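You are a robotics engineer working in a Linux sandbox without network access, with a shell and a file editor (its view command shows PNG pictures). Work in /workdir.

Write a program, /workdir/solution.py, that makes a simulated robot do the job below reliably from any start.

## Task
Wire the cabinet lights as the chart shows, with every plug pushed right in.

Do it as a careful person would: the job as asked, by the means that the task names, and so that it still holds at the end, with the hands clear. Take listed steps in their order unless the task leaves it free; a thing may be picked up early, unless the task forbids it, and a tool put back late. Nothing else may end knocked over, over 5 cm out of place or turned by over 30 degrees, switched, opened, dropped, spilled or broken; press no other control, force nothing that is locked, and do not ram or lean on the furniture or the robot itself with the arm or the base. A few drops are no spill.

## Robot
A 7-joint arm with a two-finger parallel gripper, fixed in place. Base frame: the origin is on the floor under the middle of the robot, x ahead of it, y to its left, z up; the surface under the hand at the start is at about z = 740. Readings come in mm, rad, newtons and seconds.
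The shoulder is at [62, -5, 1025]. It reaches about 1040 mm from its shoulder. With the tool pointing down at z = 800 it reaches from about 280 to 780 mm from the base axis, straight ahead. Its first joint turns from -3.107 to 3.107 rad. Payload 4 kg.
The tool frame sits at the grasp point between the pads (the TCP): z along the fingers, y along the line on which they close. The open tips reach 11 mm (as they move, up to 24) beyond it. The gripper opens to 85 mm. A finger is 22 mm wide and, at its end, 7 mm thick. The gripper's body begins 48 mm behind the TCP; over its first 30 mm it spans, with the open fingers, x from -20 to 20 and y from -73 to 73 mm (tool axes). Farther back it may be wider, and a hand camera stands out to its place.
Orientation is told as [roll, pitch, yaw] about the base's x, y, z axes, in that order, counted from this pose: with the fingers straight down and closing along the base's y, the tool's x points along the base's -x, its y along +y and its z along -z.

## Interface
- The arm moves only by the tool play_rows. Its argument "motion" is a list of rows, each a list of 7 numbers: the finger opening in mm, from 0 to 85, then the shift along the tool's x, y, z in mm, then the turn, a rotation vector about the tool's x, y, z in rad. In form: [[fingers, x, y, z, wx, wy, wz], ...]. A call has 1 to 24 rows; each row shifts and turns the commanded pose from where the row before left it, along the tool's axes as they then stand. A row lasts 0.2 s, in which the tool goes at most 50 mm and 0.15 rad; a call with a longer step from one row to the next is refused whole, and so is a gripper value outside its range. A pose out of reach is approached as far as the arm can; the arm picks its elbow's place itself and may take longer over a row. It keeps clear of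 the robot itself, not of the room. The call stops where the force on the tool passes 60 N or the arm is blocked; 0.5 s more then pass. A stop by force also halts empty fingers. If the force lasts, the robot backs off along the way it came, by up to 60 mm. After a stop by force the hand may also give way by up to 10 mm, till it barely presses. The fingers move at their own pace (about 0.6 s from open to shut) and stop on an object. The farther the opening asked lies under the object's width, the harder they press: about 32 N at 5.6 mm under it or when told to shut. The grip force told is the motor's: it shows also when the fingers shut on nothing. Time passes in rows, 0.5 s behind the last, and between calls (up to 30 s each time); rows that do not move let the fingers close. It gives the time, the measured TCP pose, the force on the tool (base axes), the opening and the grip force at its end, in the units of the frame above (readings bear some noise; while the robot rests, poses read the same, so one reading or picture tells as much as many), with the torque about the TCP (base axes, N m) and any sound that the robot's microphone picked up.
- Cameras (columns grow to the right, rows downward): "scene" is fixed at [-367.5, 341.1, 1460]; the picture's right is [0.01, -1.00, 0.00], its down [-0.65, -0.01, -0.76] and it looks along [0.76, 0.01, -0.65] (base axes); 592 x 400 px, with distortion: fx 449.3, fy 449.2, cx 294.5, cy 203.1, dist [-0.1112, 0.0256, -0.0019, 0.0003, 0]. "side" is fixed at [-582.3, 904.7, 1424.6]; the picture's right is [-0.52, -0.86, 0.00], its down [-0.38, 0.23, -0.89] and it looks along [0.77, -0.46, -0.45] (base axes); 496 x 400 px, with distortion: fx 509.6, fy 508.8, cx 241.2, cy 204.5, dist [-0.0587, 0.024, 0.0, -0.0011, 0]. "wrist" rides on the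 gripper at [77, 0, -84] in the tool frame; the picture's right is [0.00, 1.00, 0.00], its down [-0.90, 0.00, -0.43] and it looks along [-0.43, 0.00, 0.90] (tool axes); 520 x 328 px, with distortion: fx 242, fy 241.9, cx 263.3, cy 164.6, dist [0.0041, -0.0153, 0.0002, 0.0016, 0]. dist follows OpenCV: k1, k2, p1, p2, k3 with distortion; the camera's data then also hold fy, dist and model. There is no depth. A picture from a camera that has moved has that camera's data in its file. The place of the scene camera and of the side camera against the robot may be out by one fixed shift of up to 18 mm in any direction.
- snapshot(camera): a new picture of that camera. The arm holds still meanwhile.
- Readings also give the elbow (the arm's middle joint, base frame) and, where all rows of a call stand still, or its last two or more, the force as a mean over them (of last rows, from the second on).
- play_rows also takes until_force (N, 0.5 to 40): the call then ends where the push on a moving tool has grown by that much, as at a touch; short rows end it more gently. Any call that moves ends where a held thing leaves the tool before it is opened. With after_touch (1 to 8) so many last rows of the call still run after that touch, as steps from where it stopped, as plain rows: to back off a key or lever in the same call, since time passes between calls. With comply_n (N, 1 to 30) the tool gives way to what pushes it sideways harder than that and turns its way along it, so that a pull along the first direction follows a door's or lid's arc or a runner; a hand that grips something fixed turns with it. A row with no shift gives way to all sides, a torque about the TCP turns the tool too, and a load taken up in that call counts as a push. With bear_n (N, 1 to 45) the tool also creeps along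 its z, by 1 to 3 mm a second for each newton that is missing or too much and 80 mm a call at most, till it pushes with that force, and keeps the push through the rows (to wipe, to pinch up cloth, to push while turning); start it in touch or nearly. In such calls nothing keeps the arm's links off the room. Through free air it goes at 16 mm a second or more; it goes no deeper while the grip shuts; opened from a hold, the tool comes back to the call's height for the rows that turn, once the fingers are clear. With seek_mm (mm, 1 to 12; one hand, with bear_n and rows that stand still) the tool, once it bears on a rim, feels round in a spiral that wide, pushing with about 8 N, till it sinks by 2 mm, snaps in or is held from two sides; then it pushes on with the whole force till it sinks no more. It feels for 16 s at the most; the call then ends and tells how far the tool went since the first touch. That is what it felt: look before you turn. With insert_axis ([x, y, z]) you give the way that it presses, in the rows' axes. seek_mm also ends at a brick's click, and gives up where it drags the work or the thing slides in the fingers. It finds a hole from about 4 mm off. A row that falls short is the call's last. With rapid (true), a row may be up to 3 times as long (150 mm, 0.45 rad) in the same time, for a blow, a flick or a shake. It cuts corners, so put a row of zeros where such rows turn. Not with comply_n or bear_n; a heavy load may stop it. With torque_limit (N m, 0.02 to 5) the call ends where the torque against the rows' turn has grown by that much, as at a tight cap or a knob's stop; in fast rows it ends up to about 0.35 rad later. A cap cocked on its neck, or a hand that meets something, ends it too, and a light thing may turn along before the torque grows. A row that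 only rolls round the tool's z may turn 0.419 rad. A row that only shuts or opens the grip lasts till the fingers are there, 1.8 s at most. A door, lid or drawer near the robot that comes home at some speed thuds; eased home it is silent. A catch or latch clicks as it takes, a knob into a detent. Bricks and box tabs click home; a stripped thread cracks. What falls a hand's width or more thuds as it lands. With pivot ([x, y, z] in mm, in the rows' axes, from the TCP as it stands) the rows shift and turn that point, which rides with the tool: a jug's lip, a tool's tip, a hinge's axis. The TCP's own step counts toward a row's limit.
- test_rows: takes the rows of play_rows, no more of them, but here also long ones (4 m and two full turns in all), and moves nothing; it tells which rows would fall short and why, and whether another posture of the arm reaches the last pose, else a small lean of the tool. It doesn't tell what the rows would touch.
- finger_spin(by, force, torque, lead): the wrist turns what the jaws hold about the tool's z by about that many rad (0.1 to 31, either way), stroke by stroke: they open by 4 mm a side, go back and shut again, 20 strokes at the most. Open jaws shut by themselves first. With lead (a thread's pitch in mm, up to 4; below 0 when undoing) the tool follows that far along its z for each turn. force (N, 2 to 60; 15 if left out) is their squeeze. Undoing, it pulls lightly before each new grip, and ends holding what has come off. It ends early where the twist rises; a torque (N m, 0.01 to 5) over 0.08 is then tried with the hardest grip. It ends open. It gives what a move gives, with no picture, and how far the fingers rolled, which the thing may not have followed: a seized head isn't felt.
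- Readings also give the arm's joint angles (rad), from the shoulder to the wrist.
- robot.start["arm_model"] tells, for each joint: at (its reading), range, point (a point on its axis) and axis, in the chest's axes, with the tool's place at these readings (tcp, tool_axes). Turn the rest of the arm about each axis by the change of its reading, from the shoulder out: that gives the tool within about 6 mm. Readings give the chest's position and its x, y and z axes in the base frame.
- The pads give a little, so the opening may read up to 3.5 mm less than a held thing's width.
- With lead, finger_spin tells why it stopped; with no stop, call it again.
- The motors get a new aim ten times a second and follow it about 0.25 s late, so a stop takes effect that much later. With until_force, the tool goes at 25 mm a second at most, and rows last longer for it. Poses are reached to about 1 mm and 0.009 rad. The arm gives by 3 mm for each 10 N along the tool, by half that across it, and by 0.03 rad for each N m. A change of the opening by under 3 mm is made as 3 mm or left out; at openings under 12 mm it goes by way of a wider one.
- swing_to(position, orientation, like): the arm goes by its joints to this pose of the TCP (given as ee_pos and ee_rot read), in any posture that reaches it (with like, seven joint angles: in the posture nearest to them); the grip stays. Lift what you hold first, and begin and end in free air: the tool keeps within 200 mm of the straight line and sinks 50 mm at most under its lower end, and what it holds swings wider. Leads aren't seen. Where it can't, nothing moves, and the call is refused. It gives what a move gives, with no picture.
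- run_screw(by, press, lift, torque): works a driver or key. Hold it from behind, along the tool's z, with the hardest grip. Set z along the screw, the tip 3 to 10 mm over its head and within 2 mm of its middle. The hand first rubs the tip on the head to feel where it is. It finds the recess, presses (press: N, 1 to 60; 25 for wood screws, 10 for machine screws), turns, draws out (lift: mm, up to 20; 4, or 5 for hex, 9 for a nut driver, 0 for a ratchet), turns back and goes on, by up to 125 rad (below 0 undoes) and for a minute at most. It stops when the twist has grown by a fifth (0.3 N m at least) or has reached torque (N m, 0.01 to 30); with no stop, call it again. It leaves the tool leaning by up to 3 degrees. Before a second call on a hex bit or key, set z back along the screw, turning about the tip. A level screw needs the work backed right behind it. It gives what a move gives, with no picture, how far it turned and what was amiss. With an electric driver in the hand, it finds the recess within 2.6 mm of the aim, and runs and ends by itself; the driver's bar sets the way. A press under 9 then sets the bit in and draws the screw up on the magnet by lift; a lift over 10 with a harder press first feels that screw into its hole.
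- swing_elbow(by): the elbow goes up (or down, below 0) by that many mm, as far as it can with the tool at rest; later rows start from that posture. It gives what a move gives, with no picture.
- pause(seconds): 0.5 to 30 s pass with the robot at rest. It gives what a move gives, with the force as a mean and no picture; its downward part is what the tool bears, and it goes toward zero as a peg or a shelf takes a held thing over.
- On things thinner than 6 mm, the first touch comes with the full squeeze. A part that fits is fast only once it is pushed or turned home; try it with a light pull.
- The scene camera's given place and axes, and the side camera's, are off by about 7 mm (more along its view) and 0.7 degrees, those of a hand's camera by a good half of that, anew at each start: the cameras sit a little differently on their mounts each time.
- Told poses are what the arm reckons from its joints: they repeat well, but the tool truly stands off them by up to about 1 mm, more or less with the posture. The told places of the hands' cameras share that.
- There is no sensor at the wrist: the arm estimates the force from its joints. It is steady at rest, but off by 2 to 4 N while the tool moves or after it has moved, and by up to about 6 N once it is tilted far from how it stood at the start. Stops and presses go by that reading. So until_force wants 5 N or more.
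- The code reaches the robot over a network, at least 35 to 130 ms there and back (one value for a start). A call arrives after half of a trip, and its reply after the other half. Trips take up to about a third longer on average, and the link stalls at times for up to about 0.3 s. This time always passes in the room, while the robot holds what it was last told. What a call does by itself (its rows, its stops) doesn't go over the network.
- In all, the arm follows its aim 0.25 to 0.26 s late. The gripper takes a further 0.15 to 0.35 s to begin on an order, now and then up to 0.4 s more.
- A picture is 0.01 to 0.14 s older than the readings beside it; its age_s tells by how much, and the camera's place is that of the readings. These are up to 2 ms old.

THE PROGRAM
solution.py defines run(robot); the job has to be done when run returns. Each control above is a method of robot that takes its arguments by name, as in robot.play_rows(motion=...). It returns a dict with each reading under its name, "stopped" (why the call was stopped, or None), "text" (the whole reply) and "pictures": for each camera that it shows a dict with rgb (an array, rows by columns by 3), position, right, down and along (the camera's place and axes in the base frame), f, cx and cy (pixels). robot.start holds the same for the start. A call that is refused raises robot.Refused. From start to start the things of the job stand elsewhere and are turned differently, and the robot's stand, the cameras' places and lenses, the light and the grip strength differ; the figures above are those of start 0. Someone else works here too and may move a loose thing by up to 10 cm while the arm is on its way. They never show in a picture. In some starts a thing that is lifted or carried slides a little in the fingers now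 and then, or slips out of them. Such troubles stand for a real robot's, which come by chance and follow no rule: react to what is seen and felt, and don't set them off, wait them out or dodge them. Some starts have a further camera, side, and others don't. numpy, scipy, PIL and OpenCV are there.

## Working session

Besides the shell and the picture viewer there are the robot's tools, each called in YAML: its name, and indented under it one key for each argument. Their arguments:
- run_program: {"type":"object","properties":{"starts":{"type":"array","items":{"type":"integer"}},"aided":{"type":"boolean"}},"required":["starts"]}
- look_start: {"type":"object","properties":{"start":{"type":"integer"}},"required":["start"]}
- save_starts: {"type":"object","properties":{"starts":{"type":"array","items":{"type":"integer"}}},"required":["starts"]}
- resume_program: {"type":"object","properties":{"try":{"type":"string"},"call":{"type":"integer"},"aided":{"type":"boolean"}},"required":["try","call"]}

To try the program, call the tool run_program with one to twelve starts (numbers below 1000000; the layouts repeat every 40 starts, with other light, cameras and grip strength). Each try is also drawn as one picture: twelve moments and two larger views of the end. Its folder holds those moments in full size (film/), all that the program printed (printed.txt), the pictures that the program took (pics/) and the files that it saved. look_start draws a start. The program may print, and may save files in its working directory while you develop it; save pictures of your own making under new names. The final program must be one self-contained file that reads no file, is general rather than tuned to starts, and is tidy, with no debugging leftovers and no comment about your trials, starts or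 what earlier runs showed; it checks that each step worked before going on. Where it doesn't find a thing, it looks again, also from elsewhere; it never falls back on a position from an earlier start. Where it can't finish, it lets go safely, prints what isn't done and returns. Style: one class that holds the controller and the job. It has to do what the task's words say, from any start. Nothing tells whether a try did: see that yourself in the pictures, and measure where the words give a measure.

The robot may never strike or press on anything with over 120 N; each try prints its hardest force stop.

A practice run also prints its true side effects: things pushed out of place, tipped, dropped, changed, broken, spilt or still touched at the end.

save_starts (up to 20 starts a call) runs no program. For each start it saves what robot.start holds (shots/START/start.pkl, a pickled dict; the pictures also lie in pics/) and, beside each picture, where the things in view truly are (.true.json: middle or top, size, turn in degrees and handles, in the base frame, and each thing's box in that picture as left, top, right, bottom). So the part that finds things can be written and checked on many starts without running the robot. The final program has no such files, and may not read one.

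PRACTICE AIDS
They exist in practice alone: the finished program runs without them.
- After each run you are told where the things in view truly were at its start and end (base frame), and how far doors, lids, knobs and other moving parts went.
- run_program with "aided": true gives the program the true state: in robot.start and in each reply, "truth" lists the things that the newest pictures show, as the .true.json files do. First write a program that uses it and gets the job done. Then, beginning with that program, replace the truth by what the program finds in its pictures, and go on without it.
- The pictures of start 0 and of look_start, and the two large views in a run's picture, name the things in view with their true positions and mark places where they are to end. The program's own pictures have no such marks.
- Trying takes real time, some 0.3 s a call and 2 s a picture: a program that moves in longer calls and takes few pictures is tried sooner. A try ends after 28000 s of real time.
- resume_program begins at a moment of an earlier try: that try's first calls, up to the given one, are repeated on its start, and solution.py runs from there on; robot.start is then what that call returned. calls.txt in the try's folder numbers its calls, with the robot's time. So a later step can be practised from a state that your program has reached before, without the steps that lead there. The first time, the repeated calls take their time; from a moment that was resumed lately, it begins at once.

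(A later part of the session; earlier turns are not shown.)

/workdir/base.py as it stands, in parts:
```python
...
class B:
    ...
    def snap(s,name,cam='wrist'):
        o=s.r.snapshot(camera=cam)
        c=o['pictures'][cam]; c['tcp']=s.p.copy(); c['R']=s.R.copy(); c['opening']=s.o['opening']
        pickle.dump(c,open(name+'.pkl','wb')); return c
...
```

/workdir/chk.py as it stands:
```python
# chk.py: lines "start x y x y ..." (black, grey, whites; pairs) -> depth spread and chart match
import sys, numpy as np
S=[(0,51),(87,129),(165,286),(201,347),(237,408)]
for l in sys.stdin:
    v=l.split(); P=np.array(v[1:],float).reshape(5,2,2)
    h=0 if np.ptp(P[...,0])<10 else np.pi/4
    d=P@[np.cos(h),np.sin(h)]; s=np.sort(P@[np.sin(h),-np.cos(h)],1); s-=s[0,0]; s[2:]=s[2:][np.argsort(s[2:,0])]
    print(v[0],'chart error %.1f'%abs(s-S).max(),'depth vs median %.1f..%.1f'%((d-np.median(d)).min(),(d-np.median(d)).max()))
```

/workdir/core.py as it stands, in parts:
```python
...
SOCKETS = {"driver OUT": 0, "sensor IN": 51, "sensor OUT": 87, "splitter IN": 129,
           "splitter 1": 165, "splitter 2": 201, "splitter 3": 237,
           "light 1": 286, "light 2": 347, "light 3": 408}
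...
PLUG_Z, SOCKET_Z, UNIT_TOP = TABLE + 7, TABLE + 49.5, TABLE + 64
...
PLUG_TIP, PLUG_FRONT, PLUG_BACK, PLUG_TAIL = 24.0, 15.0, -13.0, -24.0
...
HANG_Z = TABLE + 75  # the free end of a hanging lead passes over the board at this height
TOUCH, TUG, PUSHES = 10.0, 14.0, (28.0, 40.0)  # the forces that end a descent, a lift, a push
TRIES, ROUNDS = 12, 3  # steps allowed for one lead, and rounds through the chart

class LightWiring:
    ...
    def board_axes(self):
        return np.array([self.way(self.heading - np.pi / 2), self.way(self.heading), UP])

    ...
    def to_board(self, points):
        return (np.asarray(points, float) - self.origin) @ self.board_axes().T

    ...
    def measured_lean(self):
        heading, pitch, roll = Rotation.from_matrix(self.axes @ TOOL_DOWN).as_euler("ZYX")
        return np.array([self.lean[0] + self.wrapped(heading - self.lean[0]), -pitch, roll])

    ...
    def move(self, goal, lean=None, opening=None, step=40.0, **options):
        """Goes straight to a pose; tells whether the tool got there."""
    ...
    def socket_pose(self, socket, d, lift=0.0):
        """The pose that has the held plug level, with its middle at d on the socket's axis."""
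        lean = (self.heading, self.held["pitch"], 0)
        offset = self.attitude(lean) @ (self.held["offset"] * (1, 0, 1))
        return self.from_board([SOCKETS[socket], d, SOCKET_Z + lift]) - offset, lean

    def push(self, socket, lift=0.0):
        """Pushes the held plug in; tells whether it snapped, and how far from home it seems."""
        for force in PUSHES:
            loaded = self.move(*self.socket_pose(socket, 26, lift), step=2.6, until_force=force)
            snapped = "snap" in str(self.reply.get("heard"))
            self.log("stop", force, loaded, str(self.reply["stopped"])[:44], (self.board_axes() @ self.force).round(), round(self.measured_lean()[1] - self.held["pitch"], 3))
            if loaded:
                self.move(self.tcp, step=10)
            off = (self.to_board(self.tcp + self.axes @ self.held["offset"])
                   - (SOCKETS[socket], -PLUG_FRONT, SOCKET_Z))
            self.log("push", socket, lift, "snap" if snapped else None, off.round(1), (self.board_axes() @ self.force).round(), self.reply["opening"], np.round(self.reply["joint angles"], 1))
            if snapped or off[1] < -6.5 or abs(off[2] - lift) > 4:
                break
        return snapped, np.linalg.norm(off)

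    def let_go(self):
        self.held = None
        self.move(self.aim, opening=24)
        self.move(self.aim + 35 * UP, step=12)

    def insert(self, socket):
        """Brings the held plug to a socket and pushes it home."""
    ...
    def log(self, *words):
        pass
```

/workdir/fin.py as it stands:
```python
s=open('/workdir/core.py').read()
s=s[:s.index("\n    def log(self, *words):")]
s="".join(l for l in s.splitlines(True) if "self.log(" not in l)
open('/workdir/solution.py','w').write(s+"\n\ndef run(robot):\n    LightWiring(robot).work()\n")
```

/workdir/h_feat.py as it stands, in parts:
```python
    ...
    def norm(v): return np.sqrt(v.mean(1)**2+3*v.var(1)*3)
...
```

```bash
cd /workdir && python - <<'E'
s=open('core.py').read()
a=s.index("    def push(self, socket, lift=0.0):"); b=s.index("    def let_go(self):")
new='''    def push(self, socket, lift=0.0):
        """Pushes the held plug in; tells whether it snapped, and how far from home it seems.

        A plug snaps a little before it is right in, so one more push follows the snap.
        """
        snapped = False
        for force in PUSHES:
            seating = snapped
            loaded = self.move(*self.socket_pose(socket, 26, lift), step=2.6, until_force=force)
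            snapped = snapped or "snap" in str(self.reply.get("heard"))
            self.log("stop", force, loaded, str(self.reply["stopped"])[:44], (self.board_axes() @ self.force).round(), round(self.measured_lean()[1] - self.held["pitch"], 3))
            if loaded:
                self.move(self.tcp, step=10)
            off = (self.to_board(self.tcp + self.axes @ self.held["offset"])
                   - (SOCKETS[socket], -PLUG_FRONT, SOCKET_Z))
            self.log("push", socket, lift, "snap" if snapped else None, off.round(1), (self.board_axes() @ self.force).round(), self.reply["opening"], np.round(self.reply["joint angles"], 1))
            if seating or off[1] < -6.5 or abs(off[2] - lift) > 4:
                break
        return snapped, np.linalg.norm(off)

'''
s=s[:a]+new+s[b:]
old='''TOUCH, TUG, PUSHES = 10.0, 14.0, (28.0, 40.0)  # the forces that end a descent, a lift, a push
'''
assert old in s
s=s.replace(old,'''TOUCH, TUG = 10.0, 14.0  # the forces that end a descent and a lift
PUSHES = (28.0, 32.0, 40.0)  # the forces that end one push after another
''')
open('core.py','w').write(s)
E
python fin.py && python -c "import solution" && cp solution.py tmp/final_v12.py && cp core.py tmp/core_v12.py && awk 'length>100' solution.py | wc -l
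```

```text
0
```

run_program:
  starts: [612,653,694,735,776,817,858,899,940,981,1022,1063]

```text
start 612: the program ran to its end; ended at 586 s after 267 calls; force stops 0; side effects: none; picture: runs/033_start612/film.png
truly, at the start (base frame, mm): black light lead middle [143.0, 523.0, 743.0]; black light plug middle [223.0, 608.0, 747.0], turned -54.0 degrees; black light plug middle [249.0, 572.0, 747.0], turned -54.0 degrees; grey light lead middle [508.0, 85.0, 742.0]; grey light plug middle [562.0, 189.0, 747.0], turned -38.0 degrees; grey light plug middle [597.0, 161.0, 747.0], turned -38.0 degrees; white light lead middle [195.0, 730.0, 743.0]; white light plug middle [302.0, 775.0, 747.0], turned -78.0 degrees; white light plug middle [311.0, 732.0, 747.0], turned -78.0 degrees; white light lead middle [603.0, 31.0, 743.0]; white light plug middle [695.0, 102.0, 747.0], turned -63.0 degrees; white light plug middle [715.0, 62.0, 747.0], turned -63.0 degrees; white light lead middle [778.0, 133.0, 743.0]; white light plug middle [813.0, 245.0, 747.0], turned -32.0 degrees; white light plug middle [851.0, 221.0, 747.0], turned -32.0 degrees
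truly, at the end (base frame, mm): black light lead middle [236.0, 401.0, 764.0]; black light plug middle [301.0, 492.0, 789.0], turned -45.0 degrees; black light plug middle [337.0, 456.0, 789.0], turned -45.0 degrees; grey light lead middle [296.0, 341.0, 774.0]; grey light plug middle [392.0, 401.0, 789.0], turned 135.0 degrees; grey light plug middle [363.0, 430.0, 789.0], turned -45.0 degrees; white light lead middle [456.0, 190.0, 769.0]; white light plug middle [590.0, 203.0, 789.0], turned 135.0 degrees; white light plug middle [469.0, 324.0, 789.0], turned 135.0 degrees; white light lead middle [380.0, 261.0, 763.0]; white light plug middle [418.0, 375.0, 789.0], turned -45.0 degrees; white light plug middle [503.0, 290.0, 789.0], turned -45.0 degrees; white light lead middle [419.0, 223.0, 764.0]; white light plug middle [443.0, 350.0, 789.0], turned -45.0 degrees; white light plug middle [546.0, 246.0, 789.0], turned -45.0 degrees; wiring chart middle [717.0, 568.0, 873.0], turned -37.0 degrees

start 653: the program ran to its end; ended at 463 s after 224 calls; force stops 0; side effects: none; picture: runs/033_start653/film.png
truly, at the start (base frame, mm): black light lead middle [363.0, 233.0, 743.0]; black light plug middle [480.0, 233.0, 747.0], turned -101.0 degrees; grey light lead middle [513.0, -343.0, 742.0]; grey light plug middle [630.0, -346.0, 747.0], turned -106.0 degrees; grey light plug middle [617.0, -388.0, 747.0], turned -106.0 degrees; white light lead middle [458.0, 288.0, 743.0]; white light plug middle [565.0, 331.0, 747.0], turned -79.0 degrees; white light plug middle [574.0, 288.0, 747.0], turned -79.0 degrees; white light lead middle [408.0, -389.0, 743.0]; white light plug middle [520.0, -419.0, 747.0], turned -116.0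 degrees; white light plug middle [501.0, -459.0, 747.0], turned -116.0 degrees; white light lead middle [289.0, -531.0, 743.0]; white light plug middle [403.0, -553.0, 747.0], turned -112.0 degrees; white light plug middle [387.0, -594.0, 747.0], turned -112.0 degrees; wiring chart middle [727.0, -84.0, 873.0], turned -75.0 degrees
truly, at the end (base frame, mm): black light lead middle [301.0, 118.0, 764.0]; black light plug middle [411.0, 135.0, 789.0], turned -90.0 degrees; black light plug middle [411.0, 84.0, 789.0], turned -90.0 degrees; grey light lead middle [306.0, 34.0, 767.0]; grey light plug middle [411.0, 6.0, 789.0], turned 80.0 degrees; grey light plug middle [411.0, 48.0, 789.0], turned -90.0 degrees; white light lead middle [312.0, -102.0, 770.0]; white light plug middle [411.0, -151.0, 789.0], turned 172.0 degrees; white light plug middle [411.0, -30.0, 789.0], turned -90.0 degrees; white light lead middle [304.0, -133.0, 766.0]; white light plug middle [411.0, -66.0, 789.0], turned -90.0 degrees; white light plug middle [411.0, -212.0, 789.0], turned -90.0 degrees; white light lead middle [306.0, -186.0, 766.0]; white light plug middle [411.0, -102.0, 789.0], turned -90.0 degrees; white light plug middle [411.0, -273.0, 789.0], turned -90.0 degrees; wiring chart middle [727.0, -84.0, 873.0], turned -75.0 degrees

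start 694: the program ran to its end; ended at 489 s after 226 calls; force stops 0; side effects: none; picture: runs/033_start694/film.png
truly, at the start (base frame, mm): black light lead middle [134.0, 526.0, 743.0]; black light plug middle [152.0, 641.0, 747.0], turned -19.0 degrees; black light plug middle [193.0, 626.0, 747.0], turned -20.0 degrees; grey light lead middle [584.0, 274.0, 751.0]; grey light plug middle [555.0, 335.0, 747.0], turned -51.0 degrees; grey light plug middle [583.0, 301.0, 747.0], turned -51.0 degrees; white light lead middle [124.0, 669.0, 743.0]; white light plug middle [149.0, 782.0, 747.0], turned -22.0 degrees; white light plug middle [190.0, 765.0, 747.0], turned -23.0 degrees; white light lead middle [586.0, 184.0, 743.0]; white light plug middle [688.0, 240.0, 747.0], turned -72.0 degrees; white light plug middle [702.0, 198.0, 747.0], turned -72.0 degrees; white light lead middle [672.0, 18.0, 743.0]; white light plug middle [730.0, 118.0, 747.0], turned -41.0 degrees; white light plug middle [763.0, 89.0, 747.0], turned -41.0 degrees
truly, at the end (base frame, mm): black light lead middle [97.0, 402.0, 771.0]; black light plug middle [196.0, 456.0, 789.0], turned -95.0 degrees; black light plug middle [160.0, 492.0, 789.0], turned -45.0 degrees; grey light lead middle [248.0, 370.0, 772.0]; grey light plug middle [221.0, 430.0, 789.0], turned -45.0 degrees; grey light plug middle [251.0, 401.0, 789.0], turned -45.0 degrees; white light lead middle [312.0, 192.0, 765.0]; white light plug middle [327.0, 324.0, 789.0], turned -45.0 degrees; white light plug middle [448.0, 203.0, 789.0], turned -45.0 degrees; white light lead middle [254.0, 249.0, 769.0]; white light plug middle [362.0, 290.0, 789.0], turned 135.0 degrees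; white light plug middle [276.0, 375.0, 789.0], turned -45.0 degrees; white light lead middle [272.0, 229.0, 766.0]; white light plug middle [302.0, 350.0, 789.0], turned -45.0 degrees; white light plug middle [405.0, 247.0, 789.0], turned -45.0 degrees; wiring chart middle [483.0, 645.0, 873.0], turned -57.0 degrees

start 735: the program ran to its end; ended at 467 s after 224 calls; force stops 0; side effects: none; picture: runs/033_start735/film.png
truly, at the start (base frame, mm): black light lead middle [191.0, 570.0, 743.0]; black light plug middle [250.0, 624.0, 747.0], turned -14.0 degrees; black light plug middle [293.0, 612.0, 747.0], turned -14.0 degrees; grey light lead middle [535.0, 202.0, 743.0]; grey light plug middle [579.0, 311.0, 747.0], turned -37.0 degrees; grey light plug middle [614.0, 285.0, 747.0], turned -37.0 degrees; white light lead middle [-39.0, 591.0, 743.0]; white light plug middle [42.0, 675.0, 747.0], turned -55.0 degrees; white light plug middle [67.0, 639.0, 747.0], turned -55.0 degrees; white light lead middle [638.0, 115.0, 744.0]; white light plug middle [703.0, 213.0, 747.0], turned -44.0 degrees; white light plug middle [733.0, 181.0, 747.0], turned -45.0 degrees; white light lead middle [711.0, 129.0, 743.0]; white light plug middle [805.0, 197.0, 747.0], turned -65.0 degrees; white light plug middle [824.0, 157.0, 747.0], turned -65.0 degrees
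truly, at the end (base frame, mm): black light lead middle [120.0, 406.0, 761.0]; black light plug middle [196.0, 456.0, 789.0], turned 135.0 degrees; black light plug middle [160.0, 492.0, 789.0], turned -45.0 degrees; grey light lead middle [153.0, 344.0, 775.0]; grey light plug middle [251.0, 401.0, 789.0], turned 135.0 degrees; grey light plug middle [221.0, 430.0, 789.0], turned -45.0 degrees; white light lead middle [254.0, 249.0, 769.0]; white light plug middle [362.0, 290.0, 789.0], turned 135.0 degrees; white light plug middle [276.0, 375.0, 789.0], turned -45.0 degrees; white light lead middle [272.0, 230.0, 766.0]; white light plug middle [302.0, 350.0, 789.0], turned -45.0 degrees; white light plug middle [405.0, 247.0, 789.0], turned -45.0 degrees; white light lead middle [312.0, 192.0, 765.0]; white light plug middle [327.0, 324.0, 789.0], turned -45.0 degrees; white light plug middle [448.0, 203.0, 789.0], turned -45.0 degrees; wiring chart middle [640.0, 496.0, 873.0], turned -53.0 degrees

start 776: the program ran to its end; ended at 524 s after 249 calls; force stops 0; side effects: none; picture: runs/033_start776/film.png
truly, at the start (base frame, mm): black light lead middle [196.0, 489.0, 743.0]; black light plug middle [256.0, 589.0, 747.0], turned -42.0 degrees; black light plug middle [289.0, 559.0, 747.0], turned -42.0 degrees; grey light lead middle [598.0, 86.0, 743.0]; grey light plug middle [675.0, 173.0, 747.0], turned -52.0 degrees; grey light plug middle [702.0, 138.0, 747.0], turned -52.0 degrees; white light lead middle [162.0, 675.0, 743.0]; white light plug middle [264.0, 731.0, 747.0], turned -72.0 degrees; white light plug middle [277.0, 689.0, 747.0], turned -72.0 degrees; white light lead middle [668.0, 43.0, 743.0]; white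 light plug middle [749.0, 127.0, 747.0], turned -55.0 degrees; white light plug middle [775.0, 90.0, 747.0], turned -55.0 degrees; white light lead middle [824.0, 22.0, 743.0]; white light plug middle [872.0, 128.0, 747.0], turned -35.0 degrees; white light plug middle [908.0, 103.0, 747.0], turned -35.0 degrees
truly, at the end (base frame, mm): black light lead middle [237.0, 401.0, 764.0]; black light plug middle [301.0, 492.0, 789.0], turned -45.0 degrees; black light plug middle [337.0, 456.0, 789.0], turned -45.0 degrees; grey light lead middle [296.0, 340.0, 775.0]; grey light plug middle [392.0, 401.0, 789.0], turned 135.0 degrees; grey light plug middle [363.0, 430.0, 789.0], turned -45.0 degrees; white light lead middle [433.0, 216.0, 766.0]; white light plug middle [546.0, 246.0, 789.0], turned 135.0 degrees; white light plug middle [443.0, 350.0, 789.0], turned -45.0 degrees; white light lead middle [383.0, 257.0, 763.0]; white light plug middle [418.0, 375.0, 789.0], turned -45.0 degrees; white light plug middle [503.0, 290.0, 789.0], turned -45.0 degrees; white light lead middle [451.0, 196.0, 764.0]; white light plug middle [469.0, 324.0, 789.0], turned -45.0 degrees; white light plug middle [590.0, 203.0, 789.0], turned -45.0 degrees; wiring chart middle [607.0, 649.0, 873.0], turned -65.0 degrees

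start 817: the program ran to its end; ended at 665 s after 321 calls; force stops 0; side effects: none; picture: runs/033_start817/film.png
truly, at the start (base frame, mm): black light lead middle [139.0, 461.0, 743.0]; black light plug middle [176.0, 571.0, 747.0], turned -29.0 degrees; black light plug middle [214.0, 550.0, 747.0], turned -29.0 degrees; grey light lead middle [633.0, 196.0, 743.0]; grey light plug middle [701.0, 290.0, 747.0], turned -47.0 degrees; grey light plug middle [731.0, 258.0, 747.0], turned -47.0 degrees; white light lead middle [30.0, 511.0, 742.0]; white light plug middle [85.0, 613.0, 747.0], turned -39.0 degrees; white light plug middle [119.0, 585.0, 747.0], turned -39.0 degrees; white light lead middle [741.0, 147.0, 744.0]; white light plug middle [810.0, 241.0, 747.0], turned -48.0 degrees; white light plug middle [839.0, 208.0, 747.0], turned -45.0 degrees; white light lead middle [729.0, 113.0, 744.0]; white light plug middle [842.0, 143.0, 747.0], turned -86.0 degrees; white light plug middle [844.0, 95.0, 747.0], turned -82.0 degrees; wiring chart middle [549.0, 570.0, 873.0], turned -47.0 degrees
truly, at the end (base frame, mm): black light lead middle [168.0, 399.0, 763.0]; black light plug middle [230.0, 492.0, 789.0], turned -45.0 degrees; black light plug middle [266.0, 456.0, 790.0], turned -45.0 degrees; grey light lead middle [225.0, 342.0, 763.0]; grey light plug middle [292.0, 430.0, 789.0], turned -45.0 degrees; grey light plug middle [321.0, 401.0, 789.0], turned -45.0 degrees; white light lead middle [345.0, 228.0, 763.0]; white light plug middle [372.0, 350.0, 789.0], turned -45.0 degrees; white light plug middle [476.0, 247.0, 789.0], turned -45.0 degrees; white light lead middle [414.0, 208.0, 776.0]; white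 light plug middle [519.0, 203.0, 789.0], turned 135.0 degrees; white light plug middle [398.0, 324.0, 789.0], turned -35.0 degrees; white light lead middle [323.0, 250.0, 765.0]; white light plug middle [347.0, 375.0, 789.0], turned -45.0 degrees; white light plug middle [433.0, 290.0, 789.0], turned -45.0 degrees; wiring chart middle [549.0, 570.0, 873.0], turned -47.0 degrees
white lead: the fingers met something on the way down
white lead: the plug lies badly in the fingers
white lead: the plug lies badly in the fingers

start 858: the program ran to its end; ended at 468 s after 224 calls; force stops 0; side effects: none; picture: runs/033_start858/film.png
truly, at the start (base frame, mm): black light lead middle [336.0, 276.0, 743.0]; black light plug middle [450.0, 299.0, 747.0], turned -89.0 degrees; black light plug middle [451.0, 255.0, 747.0], turned -89.0 degrees; grey light lead middle [302.0, -300.0, 743.0]; grey light plug middle [403.0, -242.0, 747.0], turned -68.0 degrees; grey light plug middle [418.0, -283.0, 747.0], turned -71.0 degrees; white light lead middle [429.0, 452.0, 743.0]; white light plug middle [539.0, 416.0, 747.0], turned -119.0 degrees; white light plug middle [518.0, 377.0, 747.0], turned -119.0 degrees; white light lead middle [283.0, -411.0, 742.0]; white light plug middle [383.0, -386.0, 747.0], turned -95.0 degrees; white light plug middle [408.0, -434.0, 747.0], turned -102.0 degrees; white light lead middle [357.0, -462.0, 743.0]; white light plug middle [475.0, -454.0, 747.0], turned -105.0 degrees; white light plug middle [464.0, -497.0, 747.0], turned -105.0 degrees
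truly, at the end (base frame, mm): black light lead middle [301.0, 167.0, 764.0]; black light plug middle [411.0, 185.0, 789.0], turned -90.0 degrees; black light plug middle [411.0, 134.0, 789.0], turned -90.0 degrees; grey light lead middle [300.0, 80.0, 774.0]; grey light plug middle [411.0, 56.0, 789.0], turned 90.0 degrees; grey light plug middle [411.0, 98.0, 789.0], turned -90.0 degrees; white light lead middle [307.0, -58.0, 767.0]; white light plug middle [411.0, -101.0, 789.0], turned 90.0 degrees; white light plug middle [411.0, 20.0, 789.0], turned -90.0 degrees; white light lead middle [308.0, -143.0, 767.0]; white light plug middle [411.0, -223.0, 789.0], turned 90.0 degrees; white light plug middle [411.0, -52.0, 789.0], turned -90.0 degrees; white light lead middle [304.0, -87.0, 768.0]; white light plug middle [411.0, -16.0, 789.0], turned -90.0 degrees; white light plug middle [411.0, -162.0, 789.0], turned -90.0 degrees; wiring chart middle [706.0, -158.0, 873.0], turned -79.0 degrees

start 899: the program ran to its end; ended at 517 s after 246 calls; force stops 0; side effects: none; picture: runs/033_start899/film.png
truly, at the start (base frame, mm): black light lead middle [97.0, 581.0, 743.0]; black light plug middle [123.0, 695.0, 747.0], turned -24.0 degrees; black light plug middle [164.0, 677.0, 747.0], turned -24.0 degrees; grey light lead middle [646.0, 285.0, 744.0]; grey light plug middle [692.0, 390.0, 747.0], turned -35.0 degrees; grey light plug middle [728.0, 365.0, 747.0], turned -35.0 degrees; white light lead middle [175.0, 700.0, 743.0]; white light plug middle [213.0, 810.0, 747.0], turned -30.0 degrees; white light plug middle [251.0, 788.0, 747.0], turned -30.0 degrees; white light lead middle [539.0, 266.0, 743.0]; white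 light plug middle [648.0, 307.0, 747.0], turned -80.0 degrees; white light plug middle [656.0, 263.0, 747.0], turned -80.0 degrees; white light lead middle [692.0, 178.0, 743.0]; white light plug middle [797.0, 228.0, 747.0], turned -75.0 degrees; white light plug middle [808.0, 185.0, 747.0], turned -75.0 degrees
truly, at the end (base frame, mm): black light lead middle [132.0, 504.0, 775.0]; black light plug middle [231.0, 562.0, 789.0], turned 135.0 degrees; black light plug middle [195.0, 598.0, 789.0], turned -45.0 degrees; grey light lead middle [196.0, 444.0, 776.0]; grey light plug middle [286.0, 507.0, 789.0], turned 135.0 degrees; grey light plug middle [256.0, 537.0, 789.0], turned -45.0 degrees; white light lead middle [355.0, 292.0, 769.0]; white light plug middle [483.0, 310.0, 789.0], turned 135.0 degrees; white light plug middle [363.0, 430.0, 789.0], turned -85.0 degrees; white light lead middle [277.0, 363.0, 763.0]; white light plug middle [312.0, 481.0, 789.0], turned -45.0 degrees; white light plug middle [397.0, 396.0, 789.0], turned -45.0 degrees; white light lead middle [319.0, 326.0, 767.0]; white light plug middle [440.0, 353.0, 789.0], turned 135.0 degrees; white light plug middle [337.0, 456.0, 789.0], turned -45.0 degrees; wiring chart middle [556.0, 648.0, 873.0], turned -38.0 degrees

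start 940: the program ran to its end; ended at 485 s after 230 calls; force stops 0; side effects: none; picture: runs/033_start940/film.png
truly, at the start (base frame, mm): black light lead middle [118.0, 441.0, 743.0]; black light plug middle [228.0, 482.0, 747.0], turned -80.0 degrees; black light plug middle [235.0, 438.0, 747.0], turned -80.0 degrees; grey light lead middle [484.0, 80.0, 743.0]; grey light plug middle [574.0, 155.0, 747.0], turned -61.0 degrees; grey light plug middle [595.0, 116.0, 747.0], turned -61.0 degrees; white light lead middle [45.0, 534.0, 743.0]; white light plug middle [97.0, 638.0, 747.0], turned -37.0 degrees; white light plug middle [132.0, 612.0, 747.0], turned -37.0 degrees; white light lead middle [673.0, 156.0, 742.0]; white light plug middle [761.0, 225.0, 747.0], turned -63.0 degrees; white light plug middle [781.0, 186.0, 747.0], turned -63.0 degrees; white light lead middle [561.0, -39.0, 742.0]; white light plug middle [631.0, 54.0, 747.0], turned -48.0 degrees; white light plug middle [660.0, 21.0, 747.0], turned -48.0 degrees
truly, at the end (base frame, mm): black light lead middle [168.0, 398.0, 774.0]; black light plug middle [266.0, 456.0, 789.0], turned 135.0 degrees; black light plug middle [230.0, 492.0, 789.0], turned -45.0 degrees; grey light lead middle [226.0, 340.0, 775.0]; grey light plug middle [322.0, 401.0, 789.0], turned 135.0 degrees; grey light plug middle [292.0, 430.0, 789.0], turned -45.0 degrees; white light lead middle [380.0, 195.0, 767.0]; white light plug middle [398.0, 324.0, 789.0], turned -45.0 degrees; white light plug middle [519.0, 203.0, 789.0], turned -45.0 degrees; white light lead middle [313.0, 259.0, 763.0]; white light plug middle [347.0, 375.0, 789.0], turned -45.0 degrees; white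 light plug middle [432.0, 290.0, 789.0], turned -45.0 degrees; white light lead middle [362.0, 216.0, 768.0]; white light plug middle [476.0, 247.0, 789.0], turned 135.0 degrees; white light plug middle [372.0, 350.0, 789.0], turned -45.0 degrees; wiring chart middle [645.0, 480.0, 873.0], turned -52.0 degrees

start 981: the program ran to its end; ended at 462 s after 224 calls; force stops 0; side effects: none; picture: runs/033_start981/film.png
truly, at the start (base frame, mm): black light lead middle [105.0, 511.0, 743.0]; black light plug middle [142.0, 621.0, 747.0], turned -30.0 degrees; black light plug middle [181.0, 600.0, 747.0], turned -30.0 degrees; grey light lead middle [625.0, 259.0, 743.0]; grey light plug middle [710.0, 342.0, 747.0], turned -63.0 degrees; grey light plug middle [730.0, 302.0, 747.0], turned -63.0 degrees; white light lead middle [115.0, 660.0, 743.0]; white light plug middle [132.0, 775.0, 747.0], turned -19.0 degrees; white light plug middle [173.0, 761.0, 747.0], turned -19.0 degrees; white light lead middle [550.0, 206.0, 743.0]; white light plug middle [652.0, 263.0, 747.0], turned -72.0 degrees; white light plug middle [666.0, 221.0, 747.0], turned -72.0 degrees; white light lead middle [702.0, 101.0, 743.0]; white light plug middle [802.0, 161.0, 747.0], turned -70.0 degrees; white light plug middle [817.0, 120.0, 747.0], turned -70.0 degrees
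truly, at the end (base frame, mm): black light lead middle [132.0, 435.0, 763.0]; black light plug middle [195.0, 527.0, 789.0], turned -45.0 degrees; black light plug middle [231.0, 491.0, 789.0], turned -45.0 degrees; grey light lead middle [189.0, 380.0, 776.0]; grey light plug middle [286.0, 436.0, 790.0], turned 135.0 degrees; grey light plug middle [256.0, 466.0, 789.0], turned -45.0 degrees; white light lead middle [353.0, 224.0, 767.0]; white light plug middle [484.0, 239.0, 789.0], turned 135.0 degrees; white light plug middle [363.0, 360.0, 789.0], turned -45.0 degrees; white light lead middle [291.0, 291.0, 770.0]; white light plug middle [397.0, 325.0, 789.0], turned 147.0 degrees; white light plug middle [312.0, 411.0, 789.0], turned -45.0 degrees; white light lead middle [308.0, 264.0, 765.0]; white light plug middle [337.0, 385.0, 789.0], turned -45.0 degrees; white light plug middle [440.0, 282.0, 789.0], turned -45.0 degrees; wiring chart middle [550.0, 700.0, 873.0], turned -30.0 degrees

start 1022: the program ran to its end; ended at 544 s after 249 calls; force stops 0; side effects: none; picture: runs/033_start1022/film.png
truly, at the start (base frame, mm): black light lead middle [101.0, 456.0, 743.0]; black light plug middle [143.0, 564.0, 747.0], turned -32.0 degrees; black light plug middle [180.0, 541.0, 747.0], turned -32.0 degrees; grey light lead middle [450.0, 197.0, 743.0]; grey light plug middle [558.0, 240.0, 747.0], turned -79.0 degrees; grey light plug middle [567.0, 197.0, 747.0], turned -79.0 degrees; white light lead middle [93.0, 760.0, 743.0]; white light plug middle [178.0, 840.0, 747.0], turned -58.0 degrees; white light plug middle [202.0, 802.0, 747.0], turned -58.0 degrees; white light lead middle [535.0, 93.0, 743.0];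 white light plug middle [622.0, 170.0, 747.0], turned -59.0 degrees; white light plug middle [644.0, 133.0, 747.0], turned -59.0 degrees; white light lead middle [657.0, 105.0, 743.0]; white light plug middle [708.0, 212.0, 747.0], turned -60.0 degrees; white light plug middle [730.0, 174.0, 747.0], turned -60.0 degrees; wiring chart middle [533.0, 571.0, 873.0], turned -52.0 degrees
truly, at the end (base frame, mm): black light lead middle [131.0, 437.0, 763.0]; black light plug middle [195.0, 527.0, 789.0], turned -45.0 degrees; black light plug middle [231.0, 491.0, 789.0], turned -45.0 degrees; grey light lead middle [191.0, 375.0, 774.0]; grey light plug middle [286.0, 436.0, 789.0], turned 135.0 degrees; grey light plug middle [257.0, 466.0, 789.0], turned -45.0 degrees; white light lead middle [356.0, 221.0, 768.0]; white light plug middle [484.0, 239.0, 789.0], turned 135.0 degrees; white light plug middle [363.0, 360.0, 789.0], turned -105.0 degrees; white light lead middle [313.0, 259.0, 763.0]; white light plug middle [337.0, 385.0, 789.0], turned -45.0 degrees; white light plug middle [440.0, 282.0, 789.0], turned -45.0 degrees; white light lead middle [305.0, 277.0, 764.0]; white light plug middle [312.0, 411.0, 789.0], turned -45.0 degrees; white light plug middle [397.0, 325.0, 789.0], turned -45.0 degrees; wiring chart middle [533.0, 571.0, 873.0], turned -52.0 degrees

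start 1063: the program ran to its end; ended at 591 s after 268 calls; force stops 0; side effects: none; picture: runs/033_start1063/film.png
truly, at the start (base frame, mm): black light lead middle [140.0, 583.0, 743.0]; black light plug middle [197.0, 689.0, 747.0], turned -39.0 degrees; black light plug middle [229.0, 652.0, 747.0], turned -39.0 degrees; grey light lead middle [711.0, 323.0, 743.0]; grey light plug middle [759.0, 429.0, 747.0], turned -35.0 degrees; grey light plug middle [795.0, 404.0, 747.0], turned -35.0 degrees; white light lead middle [181.0, 677.0, 743.0]; white light plug middle [241.0, 777.0, 747.0], turned -41.0 degrees; white light plug middle [273.0, 747.0, 747.0], turned -41.0 degrees; white light lead middle [620.0, 183.0, 743.0]; white light plug middle [717.0, 247.0, 747.0], turned -67.0 degrees; white light plug middle [734.0, 207.0, 747.0], turned -67.0 degrees; white light lead middle [826.0, 146.0, 743.0]; white light plug middle [867.0, 255.0, 747.0], turned -32.0 degrees; white light plug middle [904.0, 232.0, 747.0], turned -32.0 degrees
truly, at the end (base frame, mm): black light lead middle [202.0, 507.0, 763.0]; black light plug middle [266.0, 598.0, 789.0], turned -45.0 degrees; black light plug middle [302.0, 562.0, 789.0], turned -45.0 degrees; grey light lead middle [260.0, 451.0, 761.0]; grey light plug middle [327.0, 536.0, 789.0], turned -45.0 degrees; grey light plug middle [357.0, 507.0, 789.0], turned -45.0 degrees; white light lead middle [398.0, 323.0, 766.0]; white light plug middle [511.0, 353.0, 789.0], turned 135.0 degrees; white light plug middle [408.0, 456.0, 789.0], turned -45.0 degrees; white light lead middle [346.0, 364.0, 764.0]; white light plug middle [382.0, 481.0, 789.0], turned -45.0 degrees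; white light plug middle [468.0, 396.0, 789.0], turned -45.0 degrees; white light lead middle [416.0, 302.0, 765.0]; white light plug middle [433.0, 430.0, 789.0], turned -45.0 degrees; white light plug middle [554.0, 309.0, 789.0], turned -45.0 degrees; wiring chart middle [618.0, 703.0, 873.0], turned -60.0 degrees
```

```bash
cd /workdir && python chk.py <<'E'
612 301 492 337 456 392 401 363 430 590 203 469 324 418 375 503 290 443 350 546 246
653 411 135 411 84 411 6 411 48 411 -151 411 -30 411 -66 411 -212 411 -102 411 -273
694 196 456 160 492 221 430 251 401 327 324 448 203 362 290 276 375 302 350 405 247
735 196 456 160 492 251 401 221 430 362 290 276 375 302 350 405 247 327 324 448 203
776 301 492 337 456 392 401 363 430 546 246 443 350 418 375 503 290 469 324 590 203
817 230 492 266 456 292 430 321 401 372 350 476 247 519 203 398 324 347 375 433 290
858 411 185 411 134 411 56 411 98 411 -101 411 20 411 -223 411 -52 411 -16 411 -162
899 231 562 195 598 286 507 256 537 483 310 363 430 312 481 397 396 440 353 337 456
940 266 456 230 492 322 401 292 430 398 324 519 203 347 375 432 290 476 247 372 350
981 195 527 231 491 286 436 256 466 484 239 363 360 397 325 312 411 337 385 440 282
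1022 195 527 231 491 286 436 257 466 484 239 363 360 337 385 440 282 312 411 397 325
1063 266 598 302 562 327 536 357 507 511 353 408 456 382 481 468 396 433 430 554 309
E
cmp solution.py tmp/final_v12.py
```

```text
612 chart error 0.7 depth vs median -0.7..0.0
653 chart error 0.0 depth vs median 0.0..0.0
694 chart error 0.5 depth vs median -0.7..0.0
735 chart error 0.5 depth vs median -0.7..0.0
776 chart error 0.7 depth vs median -0.7..0.0
817 chart error 0.7 depth vs median 0.0..0.7
858 chart error 0.0 depth vs median 0.0..0.0
899 chart error 0.7 depth vs median 0.0..0.0
940 chart error 0.7 depth vs median 0.0..0.7
981 chart error 0.7 depth vs median -0.0..0.7
1022 chart error 0.5 depth vs median -0.0..0.7
1063 chart error 0.5 depth vs median -0.7..0.0
```

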